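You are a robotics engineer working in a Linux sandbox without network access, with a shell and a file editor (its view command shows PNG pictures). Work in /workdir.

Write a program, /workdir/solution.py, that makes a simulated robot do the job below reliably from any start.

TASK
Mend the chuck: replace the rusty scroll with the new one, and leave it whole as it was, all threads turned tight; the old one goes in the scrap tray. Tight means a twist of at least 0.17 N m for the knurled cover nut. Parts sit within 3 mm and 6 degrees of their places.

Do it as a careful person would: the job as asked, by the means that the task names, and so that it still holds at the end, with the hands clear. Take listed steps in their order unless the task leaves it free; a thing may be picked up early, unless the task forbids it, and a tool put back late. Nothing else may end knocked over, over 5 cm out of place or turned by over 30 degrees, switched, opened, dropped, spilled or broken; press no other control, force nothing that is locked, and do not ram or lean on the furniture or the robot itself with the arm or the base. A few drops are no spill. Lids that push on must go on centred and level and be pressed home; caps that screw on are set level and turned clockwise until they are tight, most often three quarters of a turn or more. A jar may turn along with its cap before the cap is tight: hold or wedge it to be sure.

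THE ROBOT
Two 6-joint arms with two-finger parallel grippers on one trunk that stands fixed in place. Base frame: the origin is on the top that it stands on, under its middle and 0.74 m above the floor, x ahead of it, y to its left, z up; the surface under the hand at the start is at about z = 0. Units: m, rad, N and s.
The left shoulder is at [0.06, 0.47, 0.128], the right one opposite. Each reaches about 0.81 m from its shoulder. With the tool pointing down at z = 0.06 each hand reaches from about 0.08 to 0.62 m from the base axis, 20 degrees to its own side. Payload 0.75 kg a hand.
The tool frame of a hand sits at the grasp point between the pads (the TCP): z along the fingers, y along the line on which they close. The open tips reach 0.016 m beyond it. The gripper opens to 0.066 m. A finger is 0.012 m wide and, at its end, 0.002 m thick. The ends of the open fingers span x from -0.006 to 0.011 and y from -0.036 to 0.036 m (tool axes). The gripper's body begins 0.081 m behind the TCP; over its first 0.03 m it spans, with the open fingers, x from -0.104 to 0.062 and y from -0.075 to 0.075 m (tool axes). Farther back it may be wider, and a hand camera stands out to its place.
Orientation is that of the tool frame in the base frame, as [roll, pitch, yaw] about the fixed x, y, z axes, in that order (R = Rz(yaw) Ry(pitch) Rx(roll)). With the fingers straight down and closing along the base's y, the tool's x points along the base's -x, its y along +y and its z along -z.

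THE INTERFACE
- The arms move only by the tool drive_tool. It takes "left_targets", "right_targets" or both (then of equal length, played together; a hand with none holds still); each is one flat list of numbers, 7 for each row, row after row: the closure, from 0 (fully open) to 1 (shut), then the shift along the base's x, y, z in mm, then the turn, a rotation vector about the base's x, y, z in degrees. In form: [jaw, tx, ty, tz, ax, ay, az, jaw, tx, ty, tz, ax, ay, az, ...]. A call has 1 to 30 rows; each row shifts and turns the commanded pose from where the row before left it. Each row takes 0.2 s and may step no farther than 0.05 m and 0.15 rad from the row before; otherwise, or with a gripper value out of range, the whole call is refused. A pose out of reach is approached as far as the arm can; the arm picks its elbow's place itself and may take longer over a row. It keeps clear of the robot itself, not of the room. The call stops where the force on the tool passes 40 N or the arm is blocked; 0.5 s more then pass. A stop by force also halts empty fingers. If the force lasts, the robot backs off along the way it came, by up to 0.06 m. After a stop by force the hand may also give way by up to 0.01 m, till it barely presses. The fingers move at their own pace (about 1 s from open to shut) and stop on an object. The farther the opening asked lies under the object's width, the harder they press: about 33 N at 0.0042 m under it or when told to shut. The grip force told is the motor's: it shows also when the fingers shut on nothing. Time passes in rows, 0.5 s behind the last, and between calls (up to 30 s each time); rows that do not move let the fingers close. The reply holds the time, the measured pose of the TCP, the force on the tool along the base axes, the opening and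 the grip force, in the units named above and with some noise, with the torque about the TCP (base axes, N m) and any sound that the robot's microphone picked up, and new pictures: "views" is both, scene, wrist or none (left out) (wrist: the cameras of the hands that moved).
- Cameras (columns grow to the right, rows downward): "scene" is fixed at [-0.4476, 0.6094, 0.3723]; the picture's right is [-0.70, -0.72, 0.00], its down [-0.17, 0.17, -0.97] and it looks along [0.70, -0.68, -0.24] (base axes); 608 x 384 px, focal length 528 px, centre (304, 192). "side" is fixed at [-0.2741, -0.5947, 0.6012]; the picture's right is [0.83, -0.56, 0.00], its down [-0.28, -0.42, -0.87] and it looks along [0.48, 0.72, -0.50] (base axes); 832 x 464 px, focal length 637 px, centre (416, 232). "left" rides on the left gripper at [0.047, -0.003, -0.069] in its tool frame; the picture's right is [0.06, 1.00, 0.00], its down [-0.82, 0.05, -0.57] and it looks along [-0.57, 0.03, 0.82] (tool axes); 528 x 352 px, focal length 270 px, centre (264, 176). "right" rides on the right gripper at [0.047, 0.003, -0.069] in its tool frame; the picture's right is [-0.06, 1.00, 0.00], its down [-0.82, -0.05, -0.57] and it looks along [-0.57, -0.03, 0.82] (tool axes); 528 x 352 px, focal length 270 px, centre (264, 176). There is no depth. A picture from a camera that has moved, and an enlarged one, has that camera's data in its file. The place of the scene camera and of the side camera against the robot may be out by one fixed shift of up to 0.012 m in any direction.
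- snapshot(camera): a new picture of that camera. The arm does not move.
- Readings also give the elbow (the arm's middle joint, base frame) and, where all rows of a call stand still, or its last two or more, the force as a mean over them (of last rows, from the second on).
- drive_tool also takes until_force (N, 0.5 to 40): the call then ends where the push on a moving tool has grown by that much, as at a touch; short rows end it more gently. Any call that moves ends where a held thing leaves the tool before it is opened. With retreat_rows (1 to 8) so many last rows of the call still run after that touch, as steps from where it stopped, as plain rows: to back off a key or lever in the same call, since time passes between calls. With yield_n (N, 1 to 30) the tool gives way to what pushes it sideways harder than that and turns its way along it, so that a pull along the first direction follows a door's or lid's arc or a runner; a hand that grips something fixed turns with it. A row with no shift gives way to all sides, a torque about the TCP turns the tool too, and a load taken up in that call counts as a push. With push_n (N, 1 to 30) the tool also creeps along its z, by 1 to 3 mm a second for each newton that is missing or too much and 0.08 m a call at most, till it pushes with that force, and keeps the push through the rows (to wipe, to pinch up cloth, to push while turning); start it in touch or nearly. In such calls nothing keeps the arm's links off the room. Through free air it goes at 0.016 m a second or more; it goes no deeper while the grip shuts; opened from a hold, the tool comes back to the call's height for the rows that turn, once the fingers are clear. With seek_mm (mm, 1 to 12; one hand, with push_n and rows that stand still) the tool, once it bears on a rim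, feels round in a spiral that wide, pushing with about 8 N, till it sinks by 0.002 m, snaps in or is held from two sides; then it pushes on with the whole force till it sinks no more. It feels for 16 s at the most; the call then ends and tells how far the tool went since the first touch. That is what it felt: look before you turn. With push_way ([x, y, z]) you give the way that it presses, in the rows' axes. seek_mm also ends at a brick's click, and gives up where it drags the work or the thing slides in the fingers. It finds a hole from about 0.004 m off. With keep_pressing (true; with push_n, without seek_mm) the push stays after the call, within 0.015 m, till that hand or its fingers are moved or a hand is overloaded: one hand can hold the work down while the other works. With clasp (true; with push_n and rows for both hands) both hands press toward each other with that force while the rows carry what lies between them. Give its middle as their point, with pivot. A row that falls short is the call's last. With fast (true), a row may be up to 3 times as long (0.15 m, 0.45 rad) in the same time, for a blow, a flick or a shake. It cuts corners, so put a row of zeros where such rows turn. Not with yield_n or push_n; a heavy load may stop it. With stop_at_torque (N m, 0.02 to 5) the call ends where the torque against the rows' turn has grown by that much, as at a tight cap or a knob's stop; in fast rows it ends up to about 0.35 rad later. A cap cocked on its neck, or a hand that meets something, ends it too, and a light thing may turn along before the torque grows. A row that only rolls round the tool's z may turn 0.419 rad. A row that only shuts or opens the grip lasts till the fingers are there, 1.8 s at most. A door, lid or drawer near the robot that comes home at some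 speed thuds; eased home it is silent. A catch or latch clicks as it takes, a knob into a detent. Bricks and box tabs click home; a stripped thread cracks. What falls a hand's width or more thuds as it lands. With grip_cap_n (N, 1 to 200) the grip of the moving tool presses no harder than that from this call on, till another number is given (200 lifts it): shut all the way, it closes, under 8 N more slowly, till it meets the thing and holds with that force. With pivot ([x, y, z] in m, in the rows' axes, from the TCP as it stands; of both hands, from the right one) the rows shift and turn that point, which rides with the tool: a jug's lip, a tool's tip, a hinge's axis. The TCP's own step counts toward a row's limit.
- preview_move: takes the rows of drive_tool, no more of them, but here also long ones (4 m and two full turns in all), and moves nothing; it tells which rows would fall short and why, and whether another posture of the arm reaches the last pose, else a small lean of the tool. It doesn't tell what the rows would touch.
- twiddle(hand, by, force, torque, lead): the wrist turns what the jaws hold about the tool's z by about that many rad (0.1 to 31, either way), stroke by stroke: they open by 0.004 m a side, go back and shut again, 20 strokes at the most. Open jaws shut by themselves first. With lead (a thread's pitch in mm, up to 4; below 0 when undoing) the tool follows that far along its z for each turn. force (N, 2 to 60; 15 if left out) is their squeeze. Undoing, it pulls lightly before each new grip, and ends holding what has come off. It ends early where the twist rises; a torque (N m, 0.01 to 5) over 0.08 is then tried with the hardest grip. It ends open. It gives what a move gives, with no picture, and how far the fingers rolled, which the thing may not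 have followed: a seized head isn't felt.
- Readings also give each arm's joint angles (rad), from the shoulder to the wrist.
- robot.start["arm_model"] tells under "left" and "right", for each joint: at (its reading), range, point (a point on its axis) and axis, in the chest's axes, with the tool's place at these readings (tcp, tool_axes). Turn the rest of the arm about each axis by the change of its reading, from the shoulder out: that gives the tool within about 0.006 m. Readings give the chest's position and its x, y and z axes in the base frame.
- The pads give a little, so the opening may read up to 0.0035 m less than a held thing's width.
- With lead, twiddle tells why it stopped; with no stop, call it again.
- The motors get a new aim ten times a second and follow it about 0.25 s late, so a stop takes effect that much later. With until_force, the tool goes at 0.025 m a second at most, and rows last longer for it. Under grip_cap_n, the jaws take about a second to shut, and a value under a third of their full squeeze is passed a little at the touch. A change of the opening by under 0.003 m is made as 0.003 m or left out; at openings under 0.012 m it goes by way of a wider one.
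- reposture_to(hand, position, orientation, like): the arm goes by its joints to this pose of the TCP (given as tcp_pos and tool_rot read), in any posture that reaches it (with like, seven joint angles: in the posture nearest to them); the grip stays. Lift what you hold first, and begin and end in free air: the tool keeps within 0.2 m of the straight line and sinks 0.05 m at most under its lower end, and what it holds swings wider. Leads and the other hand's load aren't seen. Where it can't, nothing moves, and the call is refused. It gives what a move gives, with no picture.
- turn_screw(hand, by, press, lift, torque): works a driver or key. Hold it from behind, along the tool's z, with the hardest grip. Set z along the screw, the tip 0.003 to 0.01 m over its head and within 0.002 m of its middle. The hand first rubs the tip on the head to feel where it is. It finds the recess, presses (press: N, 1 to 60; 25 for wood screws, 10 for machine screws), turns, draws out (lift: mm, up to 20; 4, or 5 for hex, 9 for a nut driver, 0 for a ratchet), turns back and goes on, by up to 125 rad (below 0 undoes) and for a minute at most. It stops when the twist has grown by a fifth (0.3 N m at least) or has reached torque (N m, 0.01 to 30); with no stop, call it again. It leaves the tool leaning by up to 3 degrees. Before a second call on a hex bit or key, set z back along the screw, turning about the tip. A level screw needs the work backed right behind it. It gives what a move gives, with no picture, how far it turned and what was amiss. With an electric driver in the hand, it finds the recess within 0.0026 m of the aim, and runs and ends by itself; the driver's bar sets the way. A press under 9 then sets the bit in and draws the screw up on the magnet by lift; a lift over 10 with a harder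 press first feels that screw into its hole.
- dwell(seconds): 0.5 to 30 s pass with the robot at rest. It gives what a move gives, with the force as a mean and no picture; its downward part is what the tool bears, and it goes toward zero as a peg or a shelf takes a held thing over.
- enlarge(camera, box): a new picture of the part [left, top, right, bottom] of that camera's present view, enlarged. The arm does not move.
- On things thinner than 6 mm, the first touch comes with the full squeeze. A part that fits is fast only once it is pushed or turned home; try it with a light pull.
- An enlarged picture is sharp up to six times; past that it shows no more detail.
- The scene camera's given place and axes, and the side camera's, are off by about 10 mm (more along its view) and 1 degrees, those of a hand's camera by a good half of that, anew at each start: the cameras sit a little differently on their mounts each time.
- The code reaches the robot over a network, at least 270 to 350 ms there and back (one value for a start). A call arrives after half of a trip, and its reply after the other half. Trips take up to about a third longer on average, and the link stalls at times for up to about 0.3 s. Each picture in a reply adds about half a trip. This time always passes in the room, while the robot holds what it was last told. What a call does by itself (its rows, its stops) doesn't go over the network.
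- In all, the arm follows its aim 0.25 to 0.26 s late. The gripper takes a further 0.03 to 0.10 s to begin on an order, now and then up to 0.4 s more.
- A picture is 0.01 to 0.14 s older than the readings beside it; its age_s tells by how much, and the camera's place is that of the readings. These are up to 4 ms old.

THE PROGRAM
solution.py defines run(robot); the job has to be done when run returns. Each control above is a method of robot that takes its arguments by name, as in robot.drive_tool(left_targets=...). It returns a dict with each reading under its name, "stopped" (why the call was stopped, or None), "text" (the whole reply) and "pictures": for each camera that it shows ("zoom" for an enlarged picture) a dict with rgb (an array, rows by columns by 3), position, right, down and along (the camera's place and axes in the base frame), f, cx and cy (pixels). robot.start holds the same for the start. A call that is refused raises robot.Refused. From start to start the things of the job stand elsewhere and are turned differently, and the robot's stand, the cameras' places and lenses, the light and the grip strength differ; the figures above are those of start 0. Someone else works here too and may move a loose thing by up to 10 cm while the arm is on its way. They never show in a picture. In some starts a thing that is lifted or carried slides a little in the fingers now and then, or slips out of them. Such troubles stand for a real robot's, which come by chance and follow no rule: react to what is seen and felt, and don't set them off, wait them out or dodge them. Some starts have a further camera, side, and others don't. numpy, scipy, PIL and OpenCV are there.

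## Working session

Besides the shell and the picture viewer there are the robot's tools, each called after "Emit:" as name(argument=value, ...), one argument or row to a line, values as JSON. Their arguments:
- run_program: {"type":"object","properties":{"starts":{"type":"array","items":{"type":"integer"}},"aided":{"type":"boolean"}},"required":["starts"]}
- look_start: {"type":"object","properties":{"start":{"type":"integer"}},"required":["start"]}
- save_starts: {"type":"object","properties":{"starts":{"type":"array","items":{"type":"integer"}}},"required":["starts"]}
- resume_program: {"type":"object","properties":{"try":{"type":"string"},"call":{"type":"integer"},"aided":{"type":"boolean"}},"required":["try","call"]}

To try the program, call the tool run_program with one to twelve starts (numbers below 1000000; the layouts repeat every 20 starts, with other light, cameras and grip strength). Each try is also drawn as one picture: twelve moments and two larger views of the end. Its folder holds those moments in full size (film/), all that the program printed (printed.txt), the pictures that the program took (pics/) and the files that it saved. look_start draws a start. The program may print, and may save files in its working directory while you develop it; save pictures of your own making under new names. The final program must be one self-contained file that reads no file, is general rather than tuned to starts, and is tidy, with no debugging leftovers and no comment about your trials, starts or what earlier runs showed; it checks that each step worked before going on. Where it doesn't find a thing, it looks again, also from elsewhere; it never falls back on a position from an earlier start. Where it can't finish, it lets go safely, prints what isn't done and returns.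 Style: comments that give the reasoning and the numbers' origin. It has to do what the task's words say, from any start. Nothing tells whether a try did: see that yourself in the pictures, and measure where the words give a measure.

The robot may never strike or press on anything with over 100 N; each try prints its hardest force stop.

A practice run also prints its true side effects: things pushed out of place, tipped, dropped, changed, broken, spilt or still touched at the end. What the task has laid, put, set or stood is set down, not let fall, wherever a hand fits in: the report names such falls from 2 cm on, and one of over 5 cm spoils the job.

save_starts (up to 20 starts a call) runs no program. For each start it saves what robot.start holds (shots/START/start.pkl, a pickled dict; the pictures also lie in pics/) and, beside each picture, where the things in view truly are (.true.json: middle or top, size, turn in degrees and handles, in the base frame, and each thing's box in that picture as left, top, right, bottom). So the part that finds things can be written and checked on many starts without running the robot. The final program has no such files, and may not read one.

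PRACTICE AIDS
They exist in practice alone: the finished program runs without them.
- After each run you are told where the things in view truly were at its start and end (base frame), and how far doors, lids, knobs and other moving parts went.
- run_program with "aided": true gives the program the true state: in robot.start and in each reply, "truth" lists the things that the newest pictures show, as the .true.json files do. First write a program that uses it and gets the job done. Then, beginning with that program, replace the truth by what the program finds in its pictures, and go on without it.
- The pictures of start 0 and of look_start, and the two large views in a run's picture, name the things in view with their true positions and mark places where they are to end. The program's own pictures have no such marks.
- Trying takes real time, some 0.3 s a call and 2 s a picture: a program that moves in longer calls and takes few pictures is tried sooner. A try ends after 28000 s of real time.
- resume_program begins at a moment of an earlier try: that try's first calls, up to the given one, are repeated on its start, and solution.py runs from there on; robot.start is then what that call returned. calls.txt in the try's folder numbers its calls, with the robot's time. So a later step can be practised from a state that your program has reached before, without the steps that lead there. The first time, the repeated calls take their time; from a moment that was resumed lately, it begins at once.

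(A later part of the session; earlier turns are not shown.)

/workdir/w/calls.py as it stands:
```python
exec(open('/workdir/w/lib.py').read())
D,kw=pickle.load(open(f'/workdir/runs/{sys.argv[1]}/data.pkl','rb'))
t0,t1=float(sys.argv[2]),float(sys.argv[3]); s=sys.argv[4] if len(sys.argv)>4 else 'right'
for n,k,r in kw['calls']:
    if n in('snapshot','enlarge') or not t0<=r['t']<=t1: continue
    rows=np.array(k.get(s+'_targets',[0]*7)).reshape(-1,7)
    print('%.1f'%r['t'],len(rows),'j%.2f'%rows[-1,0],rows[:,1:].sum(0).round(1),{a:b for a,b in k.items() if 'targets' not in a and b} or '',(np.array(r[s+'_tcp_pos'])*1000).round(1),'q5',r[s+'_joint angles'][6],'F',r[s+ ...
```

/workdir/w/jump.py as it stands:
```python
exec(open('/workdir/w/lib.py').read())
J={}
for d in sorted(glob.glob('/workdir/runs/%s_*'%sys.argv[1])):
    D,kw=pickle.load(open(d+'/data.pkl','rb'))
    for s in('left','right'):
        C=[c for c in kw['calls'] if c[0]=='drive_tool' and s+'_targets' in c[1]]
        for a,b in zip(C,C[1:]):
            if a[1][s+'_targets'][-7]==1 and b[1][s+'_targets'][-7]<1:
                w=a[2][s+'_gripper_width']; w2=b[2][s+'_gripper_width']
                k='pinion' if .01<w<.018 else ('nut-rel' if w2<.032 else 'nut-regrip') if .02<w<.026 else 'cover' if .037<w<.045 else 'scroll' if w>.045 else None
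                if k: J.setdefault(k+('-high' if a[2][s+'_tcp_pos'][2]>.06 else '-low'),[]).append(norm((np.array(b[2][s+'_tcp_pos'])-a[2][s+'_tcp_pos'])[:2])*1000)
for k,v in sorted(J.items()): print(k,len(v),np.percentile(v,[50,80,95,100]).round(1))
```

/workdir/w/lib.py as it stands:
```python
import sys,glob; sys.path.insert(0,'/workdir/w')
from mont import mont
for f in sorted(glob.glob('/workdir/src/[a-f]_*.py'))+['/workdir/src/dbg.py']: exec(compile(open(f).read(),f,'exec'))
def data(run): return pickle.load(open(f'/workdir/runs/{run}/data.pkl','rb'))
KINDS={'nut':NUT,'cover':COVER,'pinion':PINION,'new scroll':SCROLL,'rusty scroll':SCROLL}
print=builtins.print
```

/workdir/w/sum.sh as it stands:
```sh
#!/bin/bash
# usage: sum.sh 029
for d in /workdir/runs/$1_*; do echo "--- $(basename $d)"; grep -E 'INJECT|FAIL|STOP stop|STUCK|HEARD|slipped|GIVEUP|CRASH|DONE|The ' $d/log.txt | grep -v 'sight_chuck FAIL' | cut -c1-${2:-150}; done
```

Emit:
run_program(
  starts=[40,41,43,44,45,48,52,54,55,56,57,58],
  aided=true,
)

```text
start 40: the program ran to its end; ended at 1034 s after 634 calls; force stops 0; side effects: none; picture: runs/037_start40/film.png
truly, at the start (base frame, m): new scroll middle [0.262, -0.243, 0.016], turned 164.0 degrees; green back cover middle [0.17, 0.0, 0.1], turned -90.0 degrees; bevel pinion middle [0.226, 0.0, 0.077], turned 89.0 degrees; bevel pinion middle [0.142, 0.049, 0.077], turned -150.0 degrees; bevel pinion middle [0.142, -0.049, 0.077], turned 151.0 degrees; knurled cover nut middle [0.198, -0.048, 0.1], turned -90.0 degrees; knurled cover nut middle [0.198, 0.048, 0.1], turned -90.0 degrees; knurled cover nut middle [0.114, 0.0, 0.1], turned -90.0 degrees; scrap top [0.2, 0.28, 0.004], turned -90.0 degrees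; leaflet middle [0.44, -0.061, 0.133], turned -91.0 degrees; scrap tray middle [0.2, 0.28, 0.016], turned -90.0 degrees
truly, at the end (base frame, m): new scroll middle [0.264, -0.241, 0.016], turned 161.0 degrees; green back cover middle [0.029, -0.235, 0.012], turned -56.0 degrees; bevel pinion middle [0.156, -0.24, 0.009], turned 99.0 degrees; bevel pinion middle [0.213, -0.271, 0.009], turned 42.0 degrees; bevel pinion middle [0.142, -0.049, 0.077], turned 151.0 degrees; knurled cover nut middle [0.119, -0.183, 0.008], turned 11.0 degrees; knurled cover nut middle [0.168, -0.161, 0.008], turned 71.0 degrees; knurled cover nut middle [0.082, -0.133, 0.008], turned 108.0 degrees; rusty scroll middle [0.17, 0.0, 0.071], turned -90.0 degrees; scrap top [0.2, 0.28, 0.004], turned -90.0 degrees; scrap tray middle [0.2, 0.28, 0.016], turned -90.0 degrees; lid middle [0.55, -0.56, 0.153], turned -90.0 degrees; box of nitrile gloves middle [0.53, 0.48, 0.033], turned -85.0 degrees; penetrating oil can middle [0.55, -0.56, 0.081], turned -90.0 degrees; leaflet middle [0.44, -0.061, 0.133], turned -91.0 degrees
The pinion slipped out of the fingers.
GIVEUP in 7 pinion : the pinion would not go to its place

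start 41: the program ran to its end; ended at 811 s after 311 calls; force stops 0; side effects: sc nut1 on the floor; picture: runs/037_start41/film.png
truly, at the start (base frame, m): new scroll middle [0.202, -0.231, 0.016], turned -36.0 degrees; green back cover middle [0.17, 0.0, 0.1], turned -90.0 degrees; bevel pinion middle [0.226, 0.0, 0.077], turned 89.0 degrees; bevel pinion middle [0.142, 0.049, 0.077], turned -150.0 degrees; bevel pinion middle [0.142, -0.049, 0.077], turned 151.0 degrees; knurled cover nut middle [0.198, -0.048, 0.1], turned -90.0 degrees; knurled cover nut middle [0.198, 0.048, 0.1], turned -90.0 degrees; knurled cover nut middle [0.114, 0.0, 0.1], turned -90.0 degrees; scrap top [0.2, 0.28, 0.004], turned -90.0 degrees; leaflet middle [0.476, 0.022, 0.133], turned -77.0 degrees; scrap tray middle [0.2, 0.28, 0.016], turned -90.0 degrees
truly, at the end (base frame, m): new scroll middle [0.202, -0.231, 0.016], turned -36.0 degrees; green back cover middle [0.17, 0.0, 0.1], turned -90.0 degrees; bevel pinion middle [0.226, 0.0, 0.077], turned 89.0 degrees; bevel pinion middle [0.142, 0.049, 0.077], turned -150.0 degrees; bevel pinion middle [0.142, -0.049, 0.077], turned 151.0 degrees; knurled cover nut middle [0.198, -0.048, 0.1], turned -90.0 degrees; knurled cover nut middle [0.359, 0.808, -0.729], turned -88.0 degrees; knurled cover nut middle [0.114, 0.0, 0.1], turned -90.0 degrees; scrap top [0.2, 0.28, 0.004], turned -90.0 degrees; scrap tray middle [0.2, 0.28, 0.016], turned -90.0 degrees; lid middle [0.55, -0.56, 0.153], turned -90.0 degrees; box of nitrile gloves middle [0.53, 0.48, 0.033], turned -85.0 degrees; penetrating oil can middle [0.55, -0.56, 0.081], turned -90.0 degrees
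The nut slipped out of the fingers.
GIVEUP in 2 nut : the nut is not in sight

start 43: the program ran to its end; ended at 1704 s after 1036 calls; force stops 0; side effects: none; picture: runs/037_start43/film.png
truly, at the start (base frame, m): new scroll middle [0.22, -0.183, 0.016], turned -11.0 degrees; green back cover middle [0.17, 0.0, 0.1], turned -90.0 degrees; bevel pinion middle [0.226, 0.0, 0.077], turned 89.0 degrees; bevel pinion middle [0.142, 0.049, 0.077], turned -150.0 degrees; bevel pinion middle [0.142, -0.049, 0.077], turned 151.0 degrees; knurled cover nut middle [0.198, -0.048, 0.1], turned -90.0 degrees; knurled cover nut middle [0.198, 0.048, 0.1], turned -90.0 degrees; knurled cover nut middle [0.114, 0.0, 0.1], turned -90.0 degrees; scrap top [0.2, 0.28, 0.004], turned -90.0 degrees; leaflet middle [0.428, 0.113, 0.133], turned -95.0 degrees; scrap tray middle [0.2, 0.28, 0.016], turned -90.0 degrees
truly, at the end (base frame, m): new scroll middle [0.17, 0.0, 0.071], turned 6.0 degrees; green back cover middle [0.069, -0.236, 0.012], turned -91.0 degrees; bevel pinion middle [0.227, 0.001, 0.077], turned 90.0 degrees; bevel pinion middle [0.152, -0.028, 0.075], turned -120.0 degrees; bevel pinion middle [0.295, -0.258, 0.009], turned 92.0 degrees; knurled cover nut middle [0.311, -0.184, 0.008], turned -83.0 degrees; knurled cover nut middle [0.129, -0.149, 0.008], turned -91.0 degrees; knurled cover nut middle [0.063, -0.131, 0.008], turned 175.0 degrees; rusty scroll middle [0.205, 0.286, 0.02], turned -93.0 degrees; scrap top [0.2, 0.28, 0.004], turned -90.0 degrees; scrap tray middle [0.2, 0.28, 0.016], turned -90.0 degrees; leaflet middle [0.428, 0.113, 0.133], turned -95.0 degrees; lid middle [0.55, -0.56, 0.153], turned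 -90.0 degrees; box of nitrile gloves middle [0.53, 0.48, 0.033], turned -85.0 degrees; penetrating oil can middle [0.55, -0.56, 0.081], turned -90.0 degrees
The nut slipped out of the fingers.
The nut slipped out of the fingers.
The nut slipped out of the fingers.
The cover slipped out of the fingers.
The cover slipped out of the fingers.
The new scroll slipped out of the fingers.
The pinion slipped out of the fingers.
The pinion slipped out of the fingers.
GIVEUP in 12 pinion : the pinion is not in sight

start 44: the program ran to its end; ended at 1284 s after 776 calls; force stops 0; side effects: none; picture: runs/037_start44/film.png
truly, at the start (base frame, m): new scroll middle [0.233, -0.188, 0.016], turned 141.0 degrees; green back cover middle [0.17, -0.05, 0.1], turned -90.0 degrees; bevel pinion middle [0.226, -0.05, 0.077], turned 89.0 degrees; bevel pinion middle [0.142, -0.001, 0.077], turned -150.0 degrees; bevel pinion middle [0.142, -0.099, 0.077], turned 151.0 degrees; knurled cover nut middle [0.198, -0.098, 0.1], turned -90.0 degrees; knurled cover nut middle [0.198, -0.002, 0.1], turned -90.0 degrees; knurled cover nut middle [0.114, -0.05, 0.1], turned -90.0 degrees; scrap top [0.2, 0.23, 0.004], turned -90.0 degrees; leaflet middle [0.459, -0.068, 0.133], turned -80.0 degrees; scrap tray middle [0.2, 0.23, 0.016], turned -90.0 degrees
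truly, at the end (base frame, m): new scroll middle [0.17, -0.05, 0.071], turned 177.0 degrees; green back cover middle [0.049, -0.247, 0.012], turned -86.0 degrees; bevel pinion middle [0.227, -0.05, 0.077], turned 90.0 degrees; bevel pinion middle [0.138, -0.056, 0.075], turned -174.0 degrees; bevel pinion middle [0.252, -0.287, 0.009], turned -67.0 degrees; knurled cover nut middle [0.142, -0.206, 0.008], turned 135.0 degrees; knurled cover nut middle [0.318, -0.153, 0.008], turned 54.0 degrees; knurled cover nut middle [0.039, -0.145, 0.008], turned 82.0 degrees; rusty scroll middle [0.206, 0.228, 0.02], turned -70.0 degrees; scrap top [0.201, 0.229, 0.004], turned -90.0 degrees; scrap tray middle [0.201, 0.229, 0.016], turned -90.0 degrees; box of nitrile gloves middle [0.53, 0.43, 0.033], turned -85.0 degrees; lid middle [0.55, -0.61, 0.153], turned -90.0 degrees; leaflet middle [0.459, -0.068, 0.133], turned -80.0 degrees; penetrating oil can middle [0.55, -0.61, 0.081], turned -90.0 degrees
The pinion slipped out of the fingers.
The pinion slipped out of the fingers.
The pinion slipped out of the fingers.
GIVEUP in 12 pinion : the right arm is held up on its way

start 45: the program ran to its end; ended at 2315 s after 1427 calls; force stops 0; side effects: none; picture: runs/037_start45/film.png
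truly, at the start (base frame, m): new scroll middle [0.256, -0.43, 0.016], turned -180.0 degrees; green back cover middle [0.17, -0.1, 0.1], turned -90.0 degrees; bevel pinion middle [0.226, -0.1, 0.077], turned 89.0 degrees; bevel pinion middle [0.142, -0.051, 0.077], turned -150.0 degrees; bevel pinion middle [0.142, -0.149, 0.077], turned 151.0 degrees; knurled cover nut middle [0.198, -0.148, 0.1], turned -90.0 degrees; knurled cover nut middle [0.198, -0.052, 0.1], turned -90.0 degrees; knurled cover nut middle [0.115, -0.1, 0.1], turned -90.0 degrees; scrap top [0.2, 0.18, 0.004], turned -90.0 degrees; box of nitrile gloves middle [0.53, 0.38, 0.033], turned -85.0 degrees; lid middle [0.55, -0.66, 0.153], turned -90.0 degrees; leaflet middle [0.449, -0.125, 0.133], turned -87.0 degrees; penetrating oil can middle [0.55, -0.66, 0.081], turned -90.0 degrees; scrap tray middle [0.2, 0.18, 0.016], turned -90.0 degrees
truly, at the end (base frame, m): new scroll middle [0.17, -0.1, 0.071], turned -117.0 degrees; green back cover middle [0.17, -0.1, 0.1], turned -90.0 degrees; bevel pinion middle [0.227, -0.1, 0.077], turned 90.0 degrees; bevel pinion middle [0.142, -0.05, 0.077], turned -150.0 degrees; bevel pinion middle [0.142, -0.149, 0.077], turned 150.0 degrees; knurled cover nut middle [0.198, -0.148, 0.1], turned 40.0 degrees; knurled cover nut middle [0.198, -0.052, 0.1], turned -105.0 degrees; knurled cover nut middle [0.115, -0.1, 0.1], turned 89.0 degrees; rusty scroll middle [0.206, 0.181, 0.02], turned -70.0 degrees; scrap top [0.201, 0.179, 0.004], turned -90.0 degrees; scrap tray middle [0.201, 0.179, 0.016], turned -90.0 degrees; leaflet middle [0.45, -0.125, 0.133], turned -87.0 degrees; box of nitrile gloves middle [0.53, 0.38, 0.033], turned -85.0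 degrees; lid middle [0.55, -0.66, 0.153], turned -90.0 degrees
The pinion slipped out of the fingers.
The pinion slipped out of the fingers.
The pinion slipped out of the fingers.
The pinion slipped out of the fingers.
The nut slipped out of the fingers.
The nut slipped out of the fingers.
DONE 2089s real, 62 cpu

start 48: the program ran to its end; ended at 1079 s after 631 calls; force stops 0; side effects: none; picture: runs/037_start48/film.png
truly, at the start (base frame, m): new scroll middle [0.258, -0.315, 0.016], turned -37.0 degrees; green back cover middle [0.17, -0.05, 0.1], turned -90.0 degrees; bevel pinion middle [0.226, -0.05, 0.077], turned 89.0 degrees; bevel pinion middle [0.142, -0.001, 0.077], turned -150.0 degrees; bevel pinion middle [0.142, -0.099, 0.077], turned 151.0 degrees; knurled cover nut middle [0.198, -0.098, 0.1], turned -90.0 degrees; knurled cover nut middle [0.198, -0.002, 0.1], turned -90.0 degrees; knurled cover nut middle [0.114, -0.05, 0.1], turned -90.0 degrees; scrap top [0.2, 0.23, 0.004], turned -90.0 degrees; box of nitrile gloves middle [0.53, 0.43, 0.033], turned -85.0 degrees; leaflet middle [0.46, 0.001, 0.133], turned -82.0 degrees; scrap tray middle [0.2, 0.23, 0.016], turned -90.0 degrees
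truly, at the end (base frame, m): new scroll middle [0.258, -0.315, 0.016], turned -37.0 degrees; green back cover middle [0.104, -0.24, 0.012], turned -73.0 degrees; bevel pinion middle [0.3, -0.151, 0.009], turned -27.0 degrees; bevel pinion middle [0.202, -0.035, 0.075], turned 158.0 degrees; bevel pinion middle [0.142, -0.099, 0.077], turned 151.0 degrees; knurled cover nut middle [0.239, -0.186, 0.008], turned 171.0 degrees; knurled cover nut middle [0.331, -0.087, 0.008], turned 56.0 degrees; knurled cover nut middle [0.035, -0.137, 0.008], turned 82.0 degrees; rusty scroll middle [0.17, -0.05, 0.071], turned -90.0 degrees; scrap top [0.2, 0.23, 0.004], turned -90.0 degrees; scrap tray middle [0.2, 0.23, 0.016], turned -90.0 degrees; box of nitrile gloves middle [0.53, 0.43, 0.033], turned -85.0 degrees; lid middle [0.55, -0.61, 0.153], turned -90.0 degrees; penetrating oil can middle [0.55, -0.61, 0.081], turned -90.0 degrees
The nut slipped out of the fingers.
The pinion slipped out of the fingers.
GIVEUP in 7 pinion : the pinion is not in sight

start 52: the program ran to its end; ended at 1768 s after 1119 calls; force stops 1, the hardest at 40 N; side effects: none; picture: runs/037_start52/film.png
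truly, at the start (base frame, m): new scroll middle [0.16, -0.34, 0.016], turned 170.0 degrees; green back cover middle [0.12, -0.1, 0.1], turned -90.0 degrees; bevel pinion middle [0.176, -0.1, 0.077], turned 89.0 degrees; bevel pinion middle [0.092, -0.051, 0.077], turned -150.0 degrees; bevel pinion middle [0.092, -0.149, 0.077], turned 151.0 degrees; knurled cover nut middle [0.148, -0.148, 0.1], turned -90.0 degrees; knurled cover nut middle [0.148, -0.052, 0.1], turned -90.0 degrees; knurled cover nut middle [0.065, -0.1, 0.1], turned -90.0 degrees; scrap top [0.15, 0.18, 0.004], turned -90.0 degrees; leaflet middle [0.351, -0.187, 0.133], turned -95.0 degrees; box of nitrile gloves middle [0.48, 0.38, 0.033], turned -85.0 degrees; lid middle [0.5, -0.66, 0.153], turned -90.0 degrees; scrap tray middle [0.15, 0.18, 0.016], turned -90.0 degrees
truly, at the end (base frame, m): new scroll middle [0.12, -0.1, 0.071], turned -142.0 degrees; green back cover middle [0.272, -0.511, 0.012], turned 171.0 degrees; bevel pinion middle [0.177, -0.1, 0.077], turned 90.0 degrees; bevel pinion middle [0.092, -0.05, 0.077], turned -150.0 degrees; bevel pinion middle [0.337, -0.562, 0.01], turned 58.0 degrees; knurled cover nut middle [0.169, -0.244, 0.008], turned 68.0 degrees; knurled cover nut middle [0.225, 0.019, 0.008], turned -41.0 degrees; knurled cover nut middle [0.042, -0.24, 0.008], turned -79.0 degrees; rusty scroll middle [0.153, 0.185, 0.02], turned -82.0 degrees; scrap top [0.15, 0.18, 0.004], turned -90.0 degrees; leaflet middle [0.351, -0.187, 0.133], turned -95.0 degrees; box of nitrile gloves middle [0.48, 0.38, 0.033], turned -85.0 degrees; scrap tray middle [0.15, 0.18, 0.016], turned -90.0 degrees; lid middle [0.5, -0.66, 0.153], turned -90.0 degrees; penetrating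 oil can middle [0.5, -0.66, 0.081], turned -90.0 degrees
The nut slipped out of the fingers.
The pinion slipped out of the fingers.
The rusty scroll slipped out of the fingers.
The new scroll slipped out of the fingers.
The new scroll slipped out of the fingers.
The pinion slipped out of the fingers.
The pinion slipped out of the fingers.
GIVEUP in 13 pinion : the pinion would not go to its place

start 54: the program ran to its end; ended at 948 s after 546 calls; force stops 0; side effects: none; picture: runs/037_start54/film.png
truly, at the start (base frame, m): new scroll middle [0.091, -0.283, 0.016], turned -45.0 degrees; green back cover middle [0.17, 0.0, 0.1], turned -90.0 degrees; bevel pinion middle [0.226, 0.0, 0.077], turned 89.0 degrees; bevel pinion middle [0.142, 0.049, 0.077], turned -150.0 degrees; bevel pinion middle [0.142, -0.049, 0.077], turned 151.0 degrees; knurled cover nut middle [0.198, -0.048, 0.1], turned -90.0 degrees; knurled cover nut middle [0.198, 0.048, 0.1], turned -90.0 degrees; knurled cover nut middle [0.114, 0.0, 0.1], turned -90.0 degrees; scrap top [0.2, 0.28, 0.004], turned -90.0 degrees; leaflet middle [0.418, -0.1, 0.133], turned -82.0 degrees; scrap tray middle [0.2, 0.28, 0.016], turned -90.0 degrees; box of nitrile gloves middle [0.53, 0.48, 0.033], turned -85.0 degrees
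truly, at the end (base frame, m): new scroll middle [0.091, -0.283, 0.016], turned -45.0 degrees; green back cover middle [0.249, -0.24, 0.012], turned -130.0 degrees; bevel pinion middle [0.226, 0.0, 0.077], turned -86.0 degrees; bevel pinion middle [0.142, 0.049, 0.077], turned -149.0 degrees; bevel pinion middle [0.142, -0.049, 0.077], turned 149.0 degrees; knurled cover nut middle [0.189, -0.157, 0.008], turned -30.0 degrees; knurled cover nut middle [0.247, -0.137, 0.008], turned 130.0 degrees; knurled cover nut middle [0.087, -0.135, 0.008], turned 107.0 degrees; rusty scroll middle [0.17, 0.0, 0.071], turned -90.0 degrees; scrap top [0.2, 0.28, 0.004], turned -90.0 degrees; scrap tray middle [0.2, 0.28, 0.016], turned -90.0 degrees; box of nitrile gloves middle [0.53, 0.48, 0.033], turned -85.0 degrees; lid middle [0.55, -0.56, 0.153], turned -90.0 degrees; leaflet middle [0.418, -0.1, 0.133], turned -82.0 degrees; penetrating oil can middle [0.55, -0.56, 0.081], turned -90.0 degrees
The nut slipped out of the fingers.
The cover slipped out of the fingers.
The cover slipped out of the fingers.
The pinion slipped out of the fingers.
GIVEUP in 6 pinion : the pinion is not in sight

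start 55: the program ran to its end; ended at 1071 s after 575 calls; force stops 0; side effects: none; picture: runs/037_start55/film.png
truly, at the start (base frame, m): new scroll middle [0.244, -0.27, 0.016], turned 144.0 degrees; green back cover middle [0.17, -0.1, 0.1], turned -90.0 degrees; bevel pinion middle [0.226, -0.1, 0.077], turned 89.0 degrees; bevel pinion middle [0.142, -0.051, 0.077], turned -150.0 degrees; bevel pinion middle [0.142, -0.149, 0.077], turned 151.0 degrees; knurled cover nut middle [0.198, -0.148, 0.1], turned -90.0 degrees; knurled cover nut middle [0.198, -0.052, 0.1], turned -90.0 degrees; knurled cover nut middle [0.115, -0.1, 0.1], turned -90.0 degrees; scrap top [0.2, 0.18, 0.004], turned -90.0 degrees; box of nitrile gloves middle [0.53, 0.38, 0.033], turned -85.0 degrees; leaflet middle [0.434, -0.15, 0.133], turned -89.0 degrees; lid middle [0.55, -0.66, 0.153], turned -90.0 degrees; scrap tray middle [0.2, 0.18, 0.016], turned -90.0 degrees
truly, at the end (base frame, m): new scroll middle [0.244, -0.27, 0.016], turned 144.0 degrees; green back cover middle [0.177, -0.142, 0.11], turned -92.0 degrees; bevel pinion middle [0.226, -0.1, 0.077], turned 89.0 degrees; bevel pinion middle [0.142, -0.051, 0.077], turned -150.0 degrees; bevel pinion middle [0.142, -0.149, 0.077], turned 151.0 degrees; knurled cover nut middle [0.097, -0.241, 0.008], turned 120.0 degrees; knurled cover nut middle [0.156, -0.249, 0.008], turned -166.0 degrees; knurled cover nut middle [0.042, -0.19, 0.008], turned 17.0 degrees; rusty scroll middle [0.17, -0.1, 0.071], turned -90.0 degrees; scrap top [0.2, 0.18, 0.004], turned -90.0 degrees; scrap tray middle [0.2, 0.18, 0.016], turned -90.0 degrees; box of nitrile gloves middle [0.53, 0.38, 0.033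], turned -85.0 degrees; leaflet middle [0.434, -0.15, 0.133], turned -89.0 degrees; lid middle [0.55, -0.66, 0.153], turned -90.0 degrees
The nut slipped out of the fingers.
The cover slipped out of the fingers.
GIVEUP in 5 cover : the cover is not in sight

start 56: the program ran to its end; ended at 904 s after 484 calls; force stops 0; side effects: none; picture: runs/037_start56/film.png
truly, at the start (base frame, m): new scroll middle [0.223, -0.261, 0.016], turned -87.0 degrees; green back cover middle [0.17, -0.05, 0.1], turned -90.0 degrees; bevel pinion middle [0.226, -0.05, 0.077], turned 89.0 degrees; bevel pinion middle [0.142, -0.001, 0.077], turned -150.0 degrees; bevel pinion middle [0.142, -0.099, 0.077], turned 151.0 degrees; knurled cover nut middle [0.198, -0.098, 0.1], turned -90.0 degrees; knurled cover nut middle [0.198, -0.002, 0.1], turned -90.0 degrees; knurled cover nut middle [0.114, -0.05, 0.1], turned -90.0 degrees; scrap top [0.2, 0.23, 0.004], turned -90.0 degrees; leaflet middle [0.439, -0.028, 0.133], turned -102.0 degrees; scrap tray middle [0.2, 0.23, 0.016], turned -90.0 degrees
truly, at the end (base frame, m): new scroll middle [0.223, -0.261, 0.016], turned -87.0 degrees; green back cover middle [0.334, -0.339, 0.012], turned 179.0 degrees; bevel pinion middle [0.224, -0.051, 0.077], turned 90.0 degrees; bevel pinion middle [0.142, -0.001, 0.077], turned -150.0 degrees; bevel pinion middle [0.142, -0.099, 0.077], turned 151.0 degrees; knurled cover nut middle [0.082, -0.268, 0.008], turned -100.0 degrees; knurled cover nut middle [0.073, -0.211, 0.008], turned -13.0 degrees; knurled cover nut middle [0.041, -0.156, 0.008], turned -22.0 degrees; rusty scroll middle [0.17, -0.05, 0.071], turned -90.0 degrees; scrap top [0.2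, 0.23, 0.004], turned -90.0 degrees; scrap tray middle [0.2, 0.23, 0.016], turned -90.0 degrees; box of nitrile gloves middle [0.53, 0.43, 0.033], turned -85.0 degrees; lid middle [0.55, -0.61, 0.153], turned -90.0 degrees; penetrating oil can middle [0.55, -0.61, 0.081], turned -90.0 degrees
The pinion slipped out of the fingers.
GIVEUP in 6 pinion : the pinion is not in sight

start 57: the program ran to its end; ended at 1223 s after 716 calls; force stops 5, the hardest at 45 N; side effects: none; picture: runs/037_start57/film.png
truly, at the start (base frame, m): new scroll middle [0.094, -0.259, 0.016], turned 82.0 degrees; green back cover middle [0.17, -0.1, 0.1], turned -90.0 degrees; bevel pinion middle [0.226, -0.1, 0.077], turned 89.0 degrees; bevel pinion middle [0.142, -0.051, 0.077], turned -150.0 degrees; bevel pinion middle [0.142, -0.149, 0.077], turned 151.0 degrees; knurled cover nut middle [0.198, -0.148, 0.1], turned -90.0 degrees; knurled cover nut middle [0.198, -0.052, 0.1], turned -90.0 degrees; knurled cover nut middle [0.114, -0.1, 0.1], turned -90.0 degrees; scrap top [0.2, 0.18, 0.004], turned -90.0 degrees; box of nitrile gloves middle [0.53, 0.38, 0.033], turned -85.0 degrees; leaflet middle [0.447, -0.114, 0.133], turned -93.0 degrees; lid middle [0.55, -0.66, 0.153], turned -90.0 degrees; penetrating oil can middle [0.55, -0.66, 0.081], turned -90.0 degrees; scrap tray middle [0.2, 0.18, 0.016], turned -90.0 degrees
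truly, at the end (base frame, m): new scroll middle [0.094, -0.259, 0.016], turned 82.0 degrees; green back cover middle [0.169, -0.099, 0.1], turned -90.0 degrees; bevel pinion middle [0.226, -0.1, 0.077], turned 89.0 degrees; bevel pinion middle [0.142, -0.051, 0.077], turned -150.0 degrees; bevel pinion middle [0.142, -0.149, 0.077], turned 151.0 degrees; knurled cover nut middle [0.199, -0.205, 0.008], turned -22.0 degrees; knurled cover nut middle [0.253, -0.231, 0.008], turned -121.0 degrees; knurled cover nut middle [0.028, -0.155, 0.008], turned -42.0 degrees; scrap top [0.2, 0.18, 0.004], turned -90.0 degrees; scrap tray middle [0.2, 0.18, 0.016], turned -90.0 degrees; leaflet middle [0.447, -0.114, 0.133], turned -93.0 degrees; box of nitrile gloves middle [0.53, 0.38, 0.033], turned -85.0 degrees; lid middle [0.55, -0.66, 0.153], turned -90.0 degrees
The nut slipped out of the fingers.
The nut slipped out of the fingers.
The nut slipped out of the fingers.
The nut slipped out of the fingers.
GIVEUP in 4 nut : the nut would not go to its place

start 58: the program ran to its end; ended at 948 s after 524 calls; force stops 0; side effects: none; picture: runs/037_start58/film.png
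truly, at the start (base frame, m): new scroll middle [0.181, -0.22, 0.016], turned -99.0 degrees; green back cover middle [0.17, 0.0, 0.1], turned -90.0 degrees; bevel pinion middle [0.226, 0.0, 0.077], turned 89.0 degrees; bevel pinion middle [0.142, 0.049, 0.077], turned -150.0 degrees; bevel pinion middle [0.142, -0.049, 0.077], turned 151.0 degrees; knurled cover nut middle [0.198, -0.048, 0.1], turned -90.0 degrees; knurled cover nut middle [0.198, 0.048, 0.1], turned -90.0 degrees; knurled cover nut middle [0.114, 0.0, 0.1], turned -90.0 degrees; scrap top [0.2, 0.28, 0.004], turned -90.0 degrees; leaflet middle [0.421, 0.057, 0.133], turned -85.0 degrees; scrap tray middle [0.2, 0.28, 0.016], turned -90.0 degrees
truly, at the end (base frame, m): new scroll middle [0.181, -0.22, 0.016], turned -99.0 degrees; green back cover middle [0.03, -0.224, 0.012], turned -83.0 degrees; bevel pinion middle [0.296, -0.187, 0.009], turned 31.0 degrees; bevel pinion middle [0.143, 0.046, 0.077], turned -148.0 degrees; bevel pinion middle [0.142, -0.049, 0.077], turned 151.0 degrees; knurled cover nut middle [0.129, -0.149, 0.008], turned 142.0 degrees; knurled cover nut middle [0.258, -0.128, 0.008], turned 91.0 degrees; knurled cover nut middle [0.065, -0.129, 0.008], turned 80.0 degrees; rusty scroll middle [0.17, 0.0, 0.071], turned -90.0 degrees; scrap top [0.2, 0.28, 0.004], turned -90.0 degrees; scrap tray middle [0.2, 0.28, 0.016], turned -90.0 degrees; lid middle [0.55, -0.56, 0.153], turned -90.0 degrees; box of nitrile gloves middle [0.53, 0.48, 0.033], turned -85.0 degrees; leaflet middle [0.421, 0.057, 0.133], turned -85.0 degrees; penetrating oil can middle [0.55, -0.56, 0.081], turned -90.0 degrees
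The pinion slipped out of the fingers.
GIVEUP in 7 pinion : the pinion is not in sight
```

```bash
cd /workdir && w/sum.sh 037 150 | grep -v 'slipped out'; python3 w/jump.py 037
```

```text
--- 037_start40
  329 #171    INJECT nut at r153 seat186 fall11
  337 #177  set_down FAIL
  794 #455    INJECT pinion at r56 seat2 fall9
  858 #499   INJECT pinion at r301 seat351 fall21
  886 #515   descend FAIL e[ 1.5 -0.3  8.4 -0.3 -0.2 -0.2] F[-1.7 -5.5 20.7]
  886 #515  pick FAIL w0.0350 g0
  897 #524   descend FAIL e[ 0.3  0.1  8.1  0.1 -0.1 -0.1] F[-2.6 -4.8 16.7]
  897 #524  pick FAIL w0.0354 g0
  909 #534   descend FAIL e[ 0.8  1.2  7.7  0.2 -0.3 -0.1] F[-6.6 -7.5 36.3]
  909 #534  pick FAIL w0.0341 g0
  920 #543   descend FAIL e[-0.6  0.5  7.9  0.1 -0.1 -0.1] F[-1.3 -3.  17.2]
  920 #543  pick FAIL w0.0352 g0
  931 #552   descend FAIL e[ 1.2 -0.4  7.5  0.  -0.2 -0.2] F[-0.5 -3.3 17.4]
  931 #552  pick FAIL w0.0353 g0
  943 #562   descend FAIL e[ 0.4  1.2  7.8  0.3 -0.1  0.1] F[-6.6 -6.1 32.9]
  943 #562  pick FAIL w0.0341 g0
  955 #572   descend FAIL e[ 1.1  0.2  7.5  0.3 -0.2 -0.1] F[-4.2 -7.5 26.5]
  955 #572  pick FAIL w0.0347 g0
  966 #582   descend FAIL e[-0.1  0.6  7.5  0.2 -0.1 -0.1] F[-8.3 -9.1 30.4]
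  966 #582  pick FAIL w0.0344 g0
  978 #592   descend FAIL e[0.8 0.  7.5 0.2 0.1 0.5] F[-5.5 -8.4 33.1]
  978 #592  pick FAIL w0.0342 g0
  991 #602   descend FAIL e[ 1.   1.1  7.7  0.1 -0.2 -0. ] F[-5.  -6.7 32.9]
  991 #602  pick FAIL w0.0342 g0
 1003 #612   descend FAIL e[ 1.6  2.6  7.4  0.8 -0.5 -0.2] F[-3.4 -5.9 25.7]
 1003 #612  pick FAIL w0.0350 g0
 1014 #621   descend FAIL e[ 1.2 -1.6  7.8 -0.3 -0.1  0. ] F[-1.8 -5.4 20.9]
 1014 #621  pick FAIL w0.0350 g0
 1024 #630   descend FAIL e[ 1.1 -0.3  7.4 -0.1 -0.1 -0. ] F[-1.1 -4.8 18. ]
 1024 #630  pick FAIL w0.0352 g0
 1027 #632  GIVEUP in 7 pinion : the pinion would not go to its place
--- 037_start41
  302 #152    INJECT nut at r55 seat0 fall11
  370 #198     HEARD thud
  376 #200     HEARD thud, thud
  412 #229    regrip FAIL
  412 #229  pick FAIL w0.0055 g33
  436 #238   inspect nut FAIL pic22 s0.48/164 [195.1 46.7 97.7 y1 t0.1] true [114   0 100] y-90 t0 d
  468 #245   inspect nut FAIL pic24 s0.73/22 [430.2 -137.9 11.8 y-92 t90.0] true [198 -48 100] y-90 t0 d
  495 #249   inspect nut FAIL pic25 s0.45/99 [255.2 -23.4 6.5 y-92 t56.1] true [198 -48 100] y-90 t0 d
  513 #252   inspect nut FAIL pic26 s0.49/165 [413.7 -93.5 11.8 y100 t89.9] true [198 -48 100] y-90 t0 d
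  550 #260   inspect nut FAIL pic28 s0.49/176 [388.4 -53.6 6.5 y18 t56.5] true [198 -48 100] y-90 t0 d
  576 #267   inspect nut FAIL pic30 s0.45/98 [134.3 77.8 11.7 y39 t89.3] true [114   0 100] y-90 t0 d
  576 #267   inspect nut FAIL pic30 s0.68/163 [477.8 375.7 11.8 y132 t89.8] true [198 -48 100] y-90 t0 d
  629 #277   inspect nut FAIL pic33 s0.34/155 [82.5 86.6 6.5 y-21 t56.3] true [114   0 100] y-90 t0 d
  639 #280   inspect nut FAIL pic34 s0.63/111 [257.2 46.0 6.5 y91 t56.4] true [198 -48 100] y-90 t0 d
  712 #293   inspect nut FAIL pic38 s0.43/128 [85.4 41.1 11.8 y-87 t90.0] true [114   0 100] y-90 t0 d
  730 #296   inspect nut FAIL pic39 s0.57/129 [406.7 -60.7 6.5 y120 t56.1] true [198 -48 100] y-90 t0 d
  764 #303   inspect nut FAIL pic41 s0.53/137 [224.8 72.9 6.5 y96 t56.1] true [198 -48 100] y-90 t0 d
  797 #309  GIVEUP in 2 nut : the nut is not in sight
--- 037_start43
  304 #156   INJECT nut at r30 seat26 fall43
  522 #288    INJECT nut at r56 seat1 fall26
  903 #515    INJECT nut at r226 seat172 fall28
  975 #564    INJECT cover at r0 seat0 fall36
 1000 #583    INJECT cover at r1 seat1 fall32
 1273 #761     INJECT rusty scroll at r287 seat287 fall9
 1280 #766   set_down FAIL
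 1314 #787  put_in_tray FAIL
 1409 #851   INJECT new scroll at r0 seat0 fall36
 1506 #931   INJECT pinion at r299 seat264 fall47
 1597 #996   INJECT pinion at r57 seat103 fall29
 1614 #1004   inspect pinion FAIL pic75 s0.35/92 [150.9 -44.8 110.7 y-67 t3.0] true [152 -28  75] y-120 t93 d
 1631 #1010   inspect pinion FAIL pic77 s0.47/92 [258.3 -4.6 9.2 y7 t3.0] true [227   1  77] y90 t90 d
 1697 #1034  GIVEUP in 12 pinion : the pinion is not in sight
--- 037_start44
 1082 #645   INJECT pinion at r55 seat1 fall23
 1115 #674    INJECT pinion at r55 seat1 fall29
 1207 #750   INJECT pinion at r56 seat101 fall33
 1223 #758   inspect pinion FAIL pic58 s0.26/87 [156.3 -96.1 110.7 y-66 t3.0] true [138 -56  75] y-174 t93 d
 1239 #764   inspect pinion FAIL pic60 s0.43/89 [261.0 -65.3 9.2 y6 t3.0] true [227 -50  77] y90 t90 d
 1277 #774  GIVEUP in 12 pinion : the right arm is held up on its way
--- 037_start45
  484 #257    INJECT nut at r56 seat1 fall11
  782 #437   INJECT pinion at r58 seat14 fall27
  794 #445   inspect pinion FAIL pic29 s0.49/41 [229.4 -115.9 110.7 y177 t3.0] true [ 142 -149   77] y151 t90 d
  876 #497    INJECT pinion at r58 seat3 fall11
  932 #539   INJECT pinion at r124 seat73 fall17
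  972 #568    INJECT pinion at r168 seat120 fall7
 1150 #691   INJECT pinion at r150 seat118 fall28
 1164 #699   inspect pinion FAIL pic56 s0.63/70 [279.8 -214.4 9.2 y66 t3.0] true [ 249 -205    9] y8 t93 d
 1304 #788    INJECT pinion at r55 seat1 fall13
 1499 #938    INJECT nut at r138 seat157 fall24
 1968 #1226    INJECT nut at r55 seat0 fall8
 2000 #1237   INJECT nut at r54 seat1 fall7
 2006 #1241   holds_down FAIL [-0.3 -8.   4.4] [-4.1 -8.2 -6.3]
 2006 #1241  screw_on FAIL
 2008 #1242    STOP stopped in row 3 (right hand): the held thing left the tool; the commanded pose is now the measured one
 2315 #1427  DONE 2089s real, 62 cpu
--- 037_start48
  669 #383   INJECT nut at r61 seat5 fall27
  983 #593   INJECT pinion at r19 seat72 fall24
  996 #601   inspect pinion FAIL pic33 s0.42/76 [207.4 -60.2 110.7 y-71 t3.0] true [202 -35  75] y158 t93 d
 1071 #629  GIVEUP in 7 pinion : the pinion is not in sight
--- 037_start52
  292 #155   INJECT nut at r55 seat1 fall30
  872 #501    INJECT cover at r1 seat1 fall11
  935 #537    INJECT pinion at r56 seat1 fall23
  957 #553   descend FAIL e[-0.4  1.1  9.3  0.3 -0.1 -0.1] F[-2.4 -3.6 19.2]
  957 #553  pick FAIL w0.0369 g3
 1183 #687    INJECT rusty scroll at r148 seat148 fall44
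 1280 #751    INJECT new scroll at r4 seat4 fall32
 1306 #772    INJECT new scroll at r2 seat2 fall30
 1420 #853   INJECT pinion at r54 seat4 fall20
 1501 #909    STOP stopped in row 27 (right hand): the force on the tool passed its limit at 40 N (the readings are from after th
 1594 #974   INJECT pinion at r503 seat473 fall37
 1613 #987   descend FAIL e[ 0.5  0.5  5.7  0.1 -0.  -0.1] F[-1.3  2.2 16.4]
 1613 #987  pick FAIL w0.0360 g0
 1624 #997   descend FAIL e[ 1.2 -0.7  6.2 -0.1 -0.2 -0.2] F[-4.   2.8 17.3]
 1624 #997  pick FAIL w0.0361 g0
 1636 #1007   descend FAIL e[ 0.6  0.6  5.5 -0.1 -0.3 -0.3] F[-1.1  1.9 19.7]
 1636 #1007  pick FAIL w0.0360 g0
 1647 #1017   descend FAIL e[ 1.  -0.8  5.3 -0.3  0.  -0.3] F[-2.5 -0.3 18.6]
 1647 #1017  pick FAIL w0.0364 g1
 1659 #1027   descend FAIL e[-0.8 -0.6  5.4  0.   0.1 -0.3] F[-5.5  1.6 17. ]
 1659 #1027  pick FAIL w0.0361 g1
 1672 #1038   descend FAIL e[-0.5 -0.2  4.9 -0.   0.1  0. ] F[-8.7  2.2 31.5]
 1672 #1038  pick FAIL w0.0368 g3
 1684 #1049   descend FAIL e[ 0.2  0.3  4.3  0.  -0.   0.1] F[-4.9  3.2 29.9]
 1684 #1049  pick FAIL w0.0365 g2
 1697 #1060   descend FAIL e[-0.1 -0.1  4.  -0.1 -0.4  0.2] F[-2.8  2.  23. ]
 1697 #1060  pick FAIL w0.0363 g1
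 1709 #1071   descend FAIL e[0.4 0.4 3.2 0.1 0.  0.1] F[-2.   3.9 21.8]
 1709 #1071  pick FAIL w0.0361 g0
 1722 #1082   descend FAIL e[ 0.5 -0.2  3.2 -0.2 -0.3 -0.1] F[-2.8  0.7 21.2]
 1722 #1082  pick FAIL w0.0363 g1
 1734 #1093   descend FAIL e[-0.  -0.   2.8 -0.  -0.2 -0.2] F[-3.2  2.7 18.1]
 1734 #1093  pick FAIL w0.0361 g1
 1747 #1104   descend FAIL e[-0.4 -0.3  2.3 -0.  -0.  -0.3] F[-1.9  1.7 18. ]
 1747 #1104  pick FAIL w0.0364 g2
 1759 #1115   descend FAIL e[ 0.5 -0.   1.9  0.1 -0.2 -0.1] F[-3.6  2.3 18.7]
 1759 #1115  pick FAIL w0.0361 g1
 1762 #1117  GIVEUP in 13 pinion : the pinion would not go to its place
--- 037_start54
  302 #157   INJECT nut at r53 seat82 fall41
  747 #426    INJECT cover at r1 seat1 fall32
  772 #446    INJECT cover at r2 seat2 fall26
  855 #508   INJECT pinion at r37 seat29 fall27
  867 #516   inspect pinion FAIL pic34 s0.40/92 [195.2 -11.0 110.7 y-175 t3.0] true [226   0  77] y-86 t90 d
  940 #544  GIVEUP in 6 pinion : the pinion is not in sight
--- 037_start55
  310 #158   INJECT nut at r57 seat2 fall30
  450 #241     HEARD thud
  488 #269    regrip FAIL
  488 #269  pick FAIL w0.0053 g33
  510 #277   inspect nut FAIL pic23 s0.52/147 [183.3 -49.0 98.8 y2 t0.1] true [ 115 -100  100] y-90 t0 d
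  549 #291    INJECT nut at r117 seat64 fall12
  736 #396    INJECT nut at r56 seat4 fall12
  923 #500    INJECT nut at r53 seat3 fall11
  978 #536   INJECT cover at r57 seat57 fall24
  992 #544   inspect cover FAIL pic31 s0.34/174 [173.0 -148.2 101.5 y-1 t0.0] true [ 177 -142  110] y-92 t9 d
 1065 #573  GIVEUP in 5 cover : the cover is not in sight
--- 037_start56
  312 #163    INJECT nut at r158 seat210 fall11
  321 #169  set_down FAIL
  792 #443    INJECT pinion at r57 seat1 fall17
  802 #451   inspect pinion FAIL pic29 s0.48/90 [236.0 -43.9 77.0 y179 t0.0] true [224 -51  77] y90 t90 d
  846 #467   inspect pinion FAIL pic34 s0.58/92 [17.2 67.7 9.2 y98 t2.9] true [142  -1  77] y-150 t90 d
  896 #482  GIVEUP in 6 pinion : the pinion is not in sight
--- 037_start57
  296 #149   INJECT nut at r50 seat7 fall36
  501 #276   INJECT nut at r55 seat72 fall34
  904 #514    INJECT nut at r56 seat1 fall25
 1081 #621   INJECT nut at r112 seat61 fall19
 1103 #630   descend FAIL e[ 2.2  2.7 37.6  1.2 -0.6 -0.1] F[ 0.2 -6.1 16.6]
 1103 #630  pick FAIL w0.0409 g0
 1113 #638   descend FAIL e[ 2.7 -0.3 18.4  0.5 -0.2 -0.2] F[ -0.1 -17.9  32.5]
 1113 #638  pick FAIL w0.0389 g0
 1122 #645    STOP stopped in row 1 (right hand): the force on the tool passed its limit at 40 N (the readings are from after the
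 1122 #645   descend FAIL e[ 5.   0.5 32.5  1.2 -0.9 -0.5] F[-0.3 -3.9  2.4]
 1122 #645  pick FAIL w0.0415 g0
 1132 #652    STOP stopped in row 2 (right hand): the force on the tool passed its limit at 43 N (the readings are from after the
 1132 #652   descend FAIL e[ 8.2  0.3 29.9  0.9 -1.  -0.2] F[-0.4 -3.1  1.8]
 1132 #652  pick FAIL w0.0409 g0
 1143 #659    STOP stopped in row 2 (right hand): the force on the tool passed its limit at 40 N (the readings are from after the
 1143 #659   descend FAIL e[ 6.2  3.8 35.6  2.4 -1.4 -0.8] F[-0.8 -4.1  0.8]
 1143 #659  pick FAIL w0.0415 g0
 1154 #667   descend FAIL e[ 2.2  0.2 18.3  0.6 -0.1 -0. ] F[ -0.3 -15.   30. ]
 1154 #667  pick FAIL w0.0386 g0
 1163 #674    STOP stopped in row 1 (right hand): the force on the tool passed its limit at 40 N (the readings are from after the
 1163 #674   descend FAIL e[ 4.9 -0.2 31.8  1.2 -1.  -0.7] F[-1.  -4.9  2.3]
 1163 #674  pick FAIL w0.0409 g0
 1174 #682   descend FAIL e[-0.8  0.4 19.1  0.6  0.1  0.5] F[ -0.8 -16.   31.3]
 1174 #682  pick FAIL w0.0391 g0
 1184 #690   descend FAIL e[ 1.7  0.1 18.1  0.5 -0.2  0.2] F[ -2.4 -13.5  24.2]
 1184 #690  pick FAIL w0.0397 g0
 1193 #696   descend FAIL e[ 3.   1.7 35.9  0.8 -0.5  0.7] F[-1.  -7.5 18.1]
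 1193 #696  pick FAIL w0.0403 g0
 1204 #704    STOP stopped in row 1 (right hand): the force on the tool passed its limit at 45 N (the readings are from after the
 1204 #704   descend FAIL e[ 2.7 -0.4 19.9  0.5 -0.5  0.2] F[-0.8 -5.8  6.1]
 1204 #704  pick FAIL w0.0409 g0
 1214 #712   descend FAIL e[ 3.1 -0.1 18.8  0.5 -0.  -0.1] F[  2.6 -13.1  22.5]
 1214 #712  pick FAIL w0.0391 g0
 1217 #714  GIVEUP in 4 nut : the nut would not go to its place
--- 037_start58
  833 #482    INJECT pinion at r56 seat1 fall26
  844 #490   inspect pinion FAIL pic30 s0.49/92 [133.7 46.0 77.0 y-58 t0.0] true [143  46  77] y-148 t90 d
  913 #515   inspect pinion FAIL pic38 s0.39/92 [84.5 59.4 9.2 y-80 t3.0] true [143  46  77] y-148 t90 d
  939 #522  GIVEUP in 7 pinion : the pinion is not in sight
cover-high 7 [ 1.8  2.6 37.8 52.9]
cover-low 9 [0.8 1.3 2.1 2.6]
nut-regrip-high 319 [0.5 1.  1.9 4.3]
nut-rel-high 16 [ 1.4 23.1 70.  80. ]
nut-rel-low 37 [ 0.5  1.3  3.3 20.8]
pinion-high 21 [ 1.9 11.5 66.5 69. ]
pinion-low 21 [  0.9   2.4 167.2 236.3]
scroll-high 8 [  2.1   3.2  97.3 147.9]
scroll-low 6 [1.  1.9 2.  2. ]
```

```bash
cd /workdir && cat w/v.py; sed -n '/1081 #621/,/1122 #645  pick/p' runs/037_start57/log.txt | cut -c1-170; sed -n '/1420 #853/,/1594 #974/p' runs/037_start52/log.txt | cut -c1-150 | sed -n 5,12p; python3 w/calls.py 037_start52 1488 1510 | cut -c1-210
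```

```text
exec(open('/workdir/w/lib.py').read())
import re
D,kw=data(sys.argv[1]); ims=[]
for i,d in enumerate(D):
    if re.fullmatch(sys.argv[2],d['tag']) or str(i) in sys.argv[2].split(','):
        v=load(d); im=draw(v,KINDS[d['part']].outline,d['fit']) if 'fit' in d and 'part' in d else np.ascontiguousarray(v.rgb[...,::-1])
        im=cv2.resize(im,(528,352),interpolation=cv2.INTER_AREA); cv2.putText(im,'%d %s %.0f'%(i,d['tag'],d.get('t',0)),(3,16),0,0.6,(0,255,255),2); ims.append(im)
mont(ims,'/workdir/w/a.png',int(sys.argv[3]),float(sys.argv[4]))
 1081 #621    measure_held pic30 s0.72/76 rel [-0.3  0.1 18. ] -0.6 [201.4 -148.0 123.1 y-1 t0.2] true [ 197 -148  132] y100 t0
 1081 #621  free_spot [200.0 -256.0 0.0 y132 t0.2]
 1081 #621   INJECT nut at r112 seat61 fall19
 1090 #624  The nut slipped out of the fingers.
 1100 #629   inspect nut ok pic31 s0.94/104 [202.8 -205.9 -3.6 y-129 t0.1] true [ 199 -205    8] y-22 t0 d[ 0.7  0.7 -3.6]
 1103 #630   descend FAIL e[ 2.2  2.7 37.6  1.2 -0.6 -0.1] F[ 0.2 -6.1 16.6]
 1103 #630  pick FAIL w0.0409 g0
 1108 #635   inspect nut ok pic32 s0.93/104 [203.2 -206.0 -4.5 y-129 t0.2] true [ 199 -205    8] y-22 t0 d[ 0.4 -0.1 -0.9]
 1113 #638   descend FAIL e[ 2.7 -0.3 18.4  0.5 -0.2 -0.2] F[ -0.1 -17.9  32.5]
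 1113 #638  pick FAIL w0.0389 g0
 1119 #643   inspect nut ok pic33 s0.89/104 [202.7 -205.8 -3.0 y-129 t0.2] true [ 199 -205    8] y-22 t0 d[-0.5  0.2  1.5]
 1122 #645    STOP stopped in row 1 (right hand): the force on the tool passed its limit at 40 N (the readings are from after the
 1122 #645   descend FAIL e[ 5.   0.5 32.5  1.2 -0.9 -0.5] F[-0.3 -3.9  2.4]
 1122 #645  pick FAIL w0.0415 g0
 1448 #878   measure_held pic62 s0.87/39 rel [-17.3  -0.2  11.2] -0.3 [161.3 -94.8 130.0 y-178 t0.4] true [ 176 -100  130] y90 t90
 1469 #897   touch e[ 0.5 -0.1 -0.1] F[-0.6  1.2  2.1]
 1472 #900   touch e F[ 0.8  0.3 10.1]
 1472 #900  enter ok
 1479 #905  seated pinion ok pic63 s0.68/91 d[-1.8  0.3 -0.5] true [ 177 -100   77] y90 t90
 1479 #905  == 12 pinion cp call 905
 1501 #909    STOP stopped in row 27 (right hand): the force on the tool passed its limit at 40 N (the readings are from after th
 1501 #910   inspect pinion ok pic64 s0.94/90 [514.3 -423.5 10.4 y-106 t2.7] true [ 517 -438    9] y173 t93 d[ 1.5 -0.9  1.2]
1494.7 30 j0.45 [ 117.8 -115.6   77.5   -0.8   -0.1 -104.6]  [ 417.6 -314.3  297.7] q5 0.724 F [-6.7, -2.5, -5.7] Tz 0.05 w 0.0355 0.0  
1501.0 27 j0.45 [ 107.3 -104.7 -240.3    0.1   -2.3  -90.4]  [ 521.  -414.4   76. ] q5 2.025 F [-0.9, -0.1, -2.6] Tz -0.06 w 0.0355 0.0 row 27 (right hand): the force on the tool passed its limit at 40 N (the r
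1502.8 2 j0.45 [  1.1  -7.4 -29.1   0.2  -0.4   1.3]  [ 524.5 -416.8   58.6] q5 1.993 F [-7.6, 1.9, 6.7] Tz 0.01 w 0.0355 0.0  
1504.1 2 j0.45 [ -2.5  -4.3 -21.7  -0.2   1.2  -0.3]  [ 521.4 -423.1   35.7] q5 1.986 F [0.4, 0.7, 2.9] Tz -0.04 w 0.0355 0.2  
1505.1 1 j0.45 [ 0.6  2.2 -6.7 -0.2 -0.2  0.2]  [ 522.3 -423.3   30.6] q5 1.988 F [-0.1, 0.0, 3.5] Tz 0.0 w 0.0355 0.0  
1506.2 1 j0.45 [-0.4  2.3 -7.6 -0.1 -0.   0.1]  [ 523.2 -422.8   23.8] q5 2.002 F [0.0, -0.1, 3.2] Tz -0.06 w 0.0355 0.1  
1507.2 1 j0.45 [-0.6  1.7 -3.8  0.3  0.2  0.4]  [ 522.2 -421.8   17.6] q5 1.99 F [1.6, -0.3, 2.4] Tz -0.09 w 0.0355 0.1  
1508.3 1 j0.45 [-0.4  0.6 -0.6 -0.   0.1 -0.2]  [ 521.8 -421.4   17.1] q5 1.991 F [1.0, -1.2, 2.6] Tz 0.05 w 0.0355 0.0  
1509.9 2 j1.00 [0. 0. 0. 0. 0. 0.]  [ 521.6 -420.9   16.6] q5 1.991 F [-2.8, -0.6, 3.0] Tz 0.0 w 0.0146 33.1  
```

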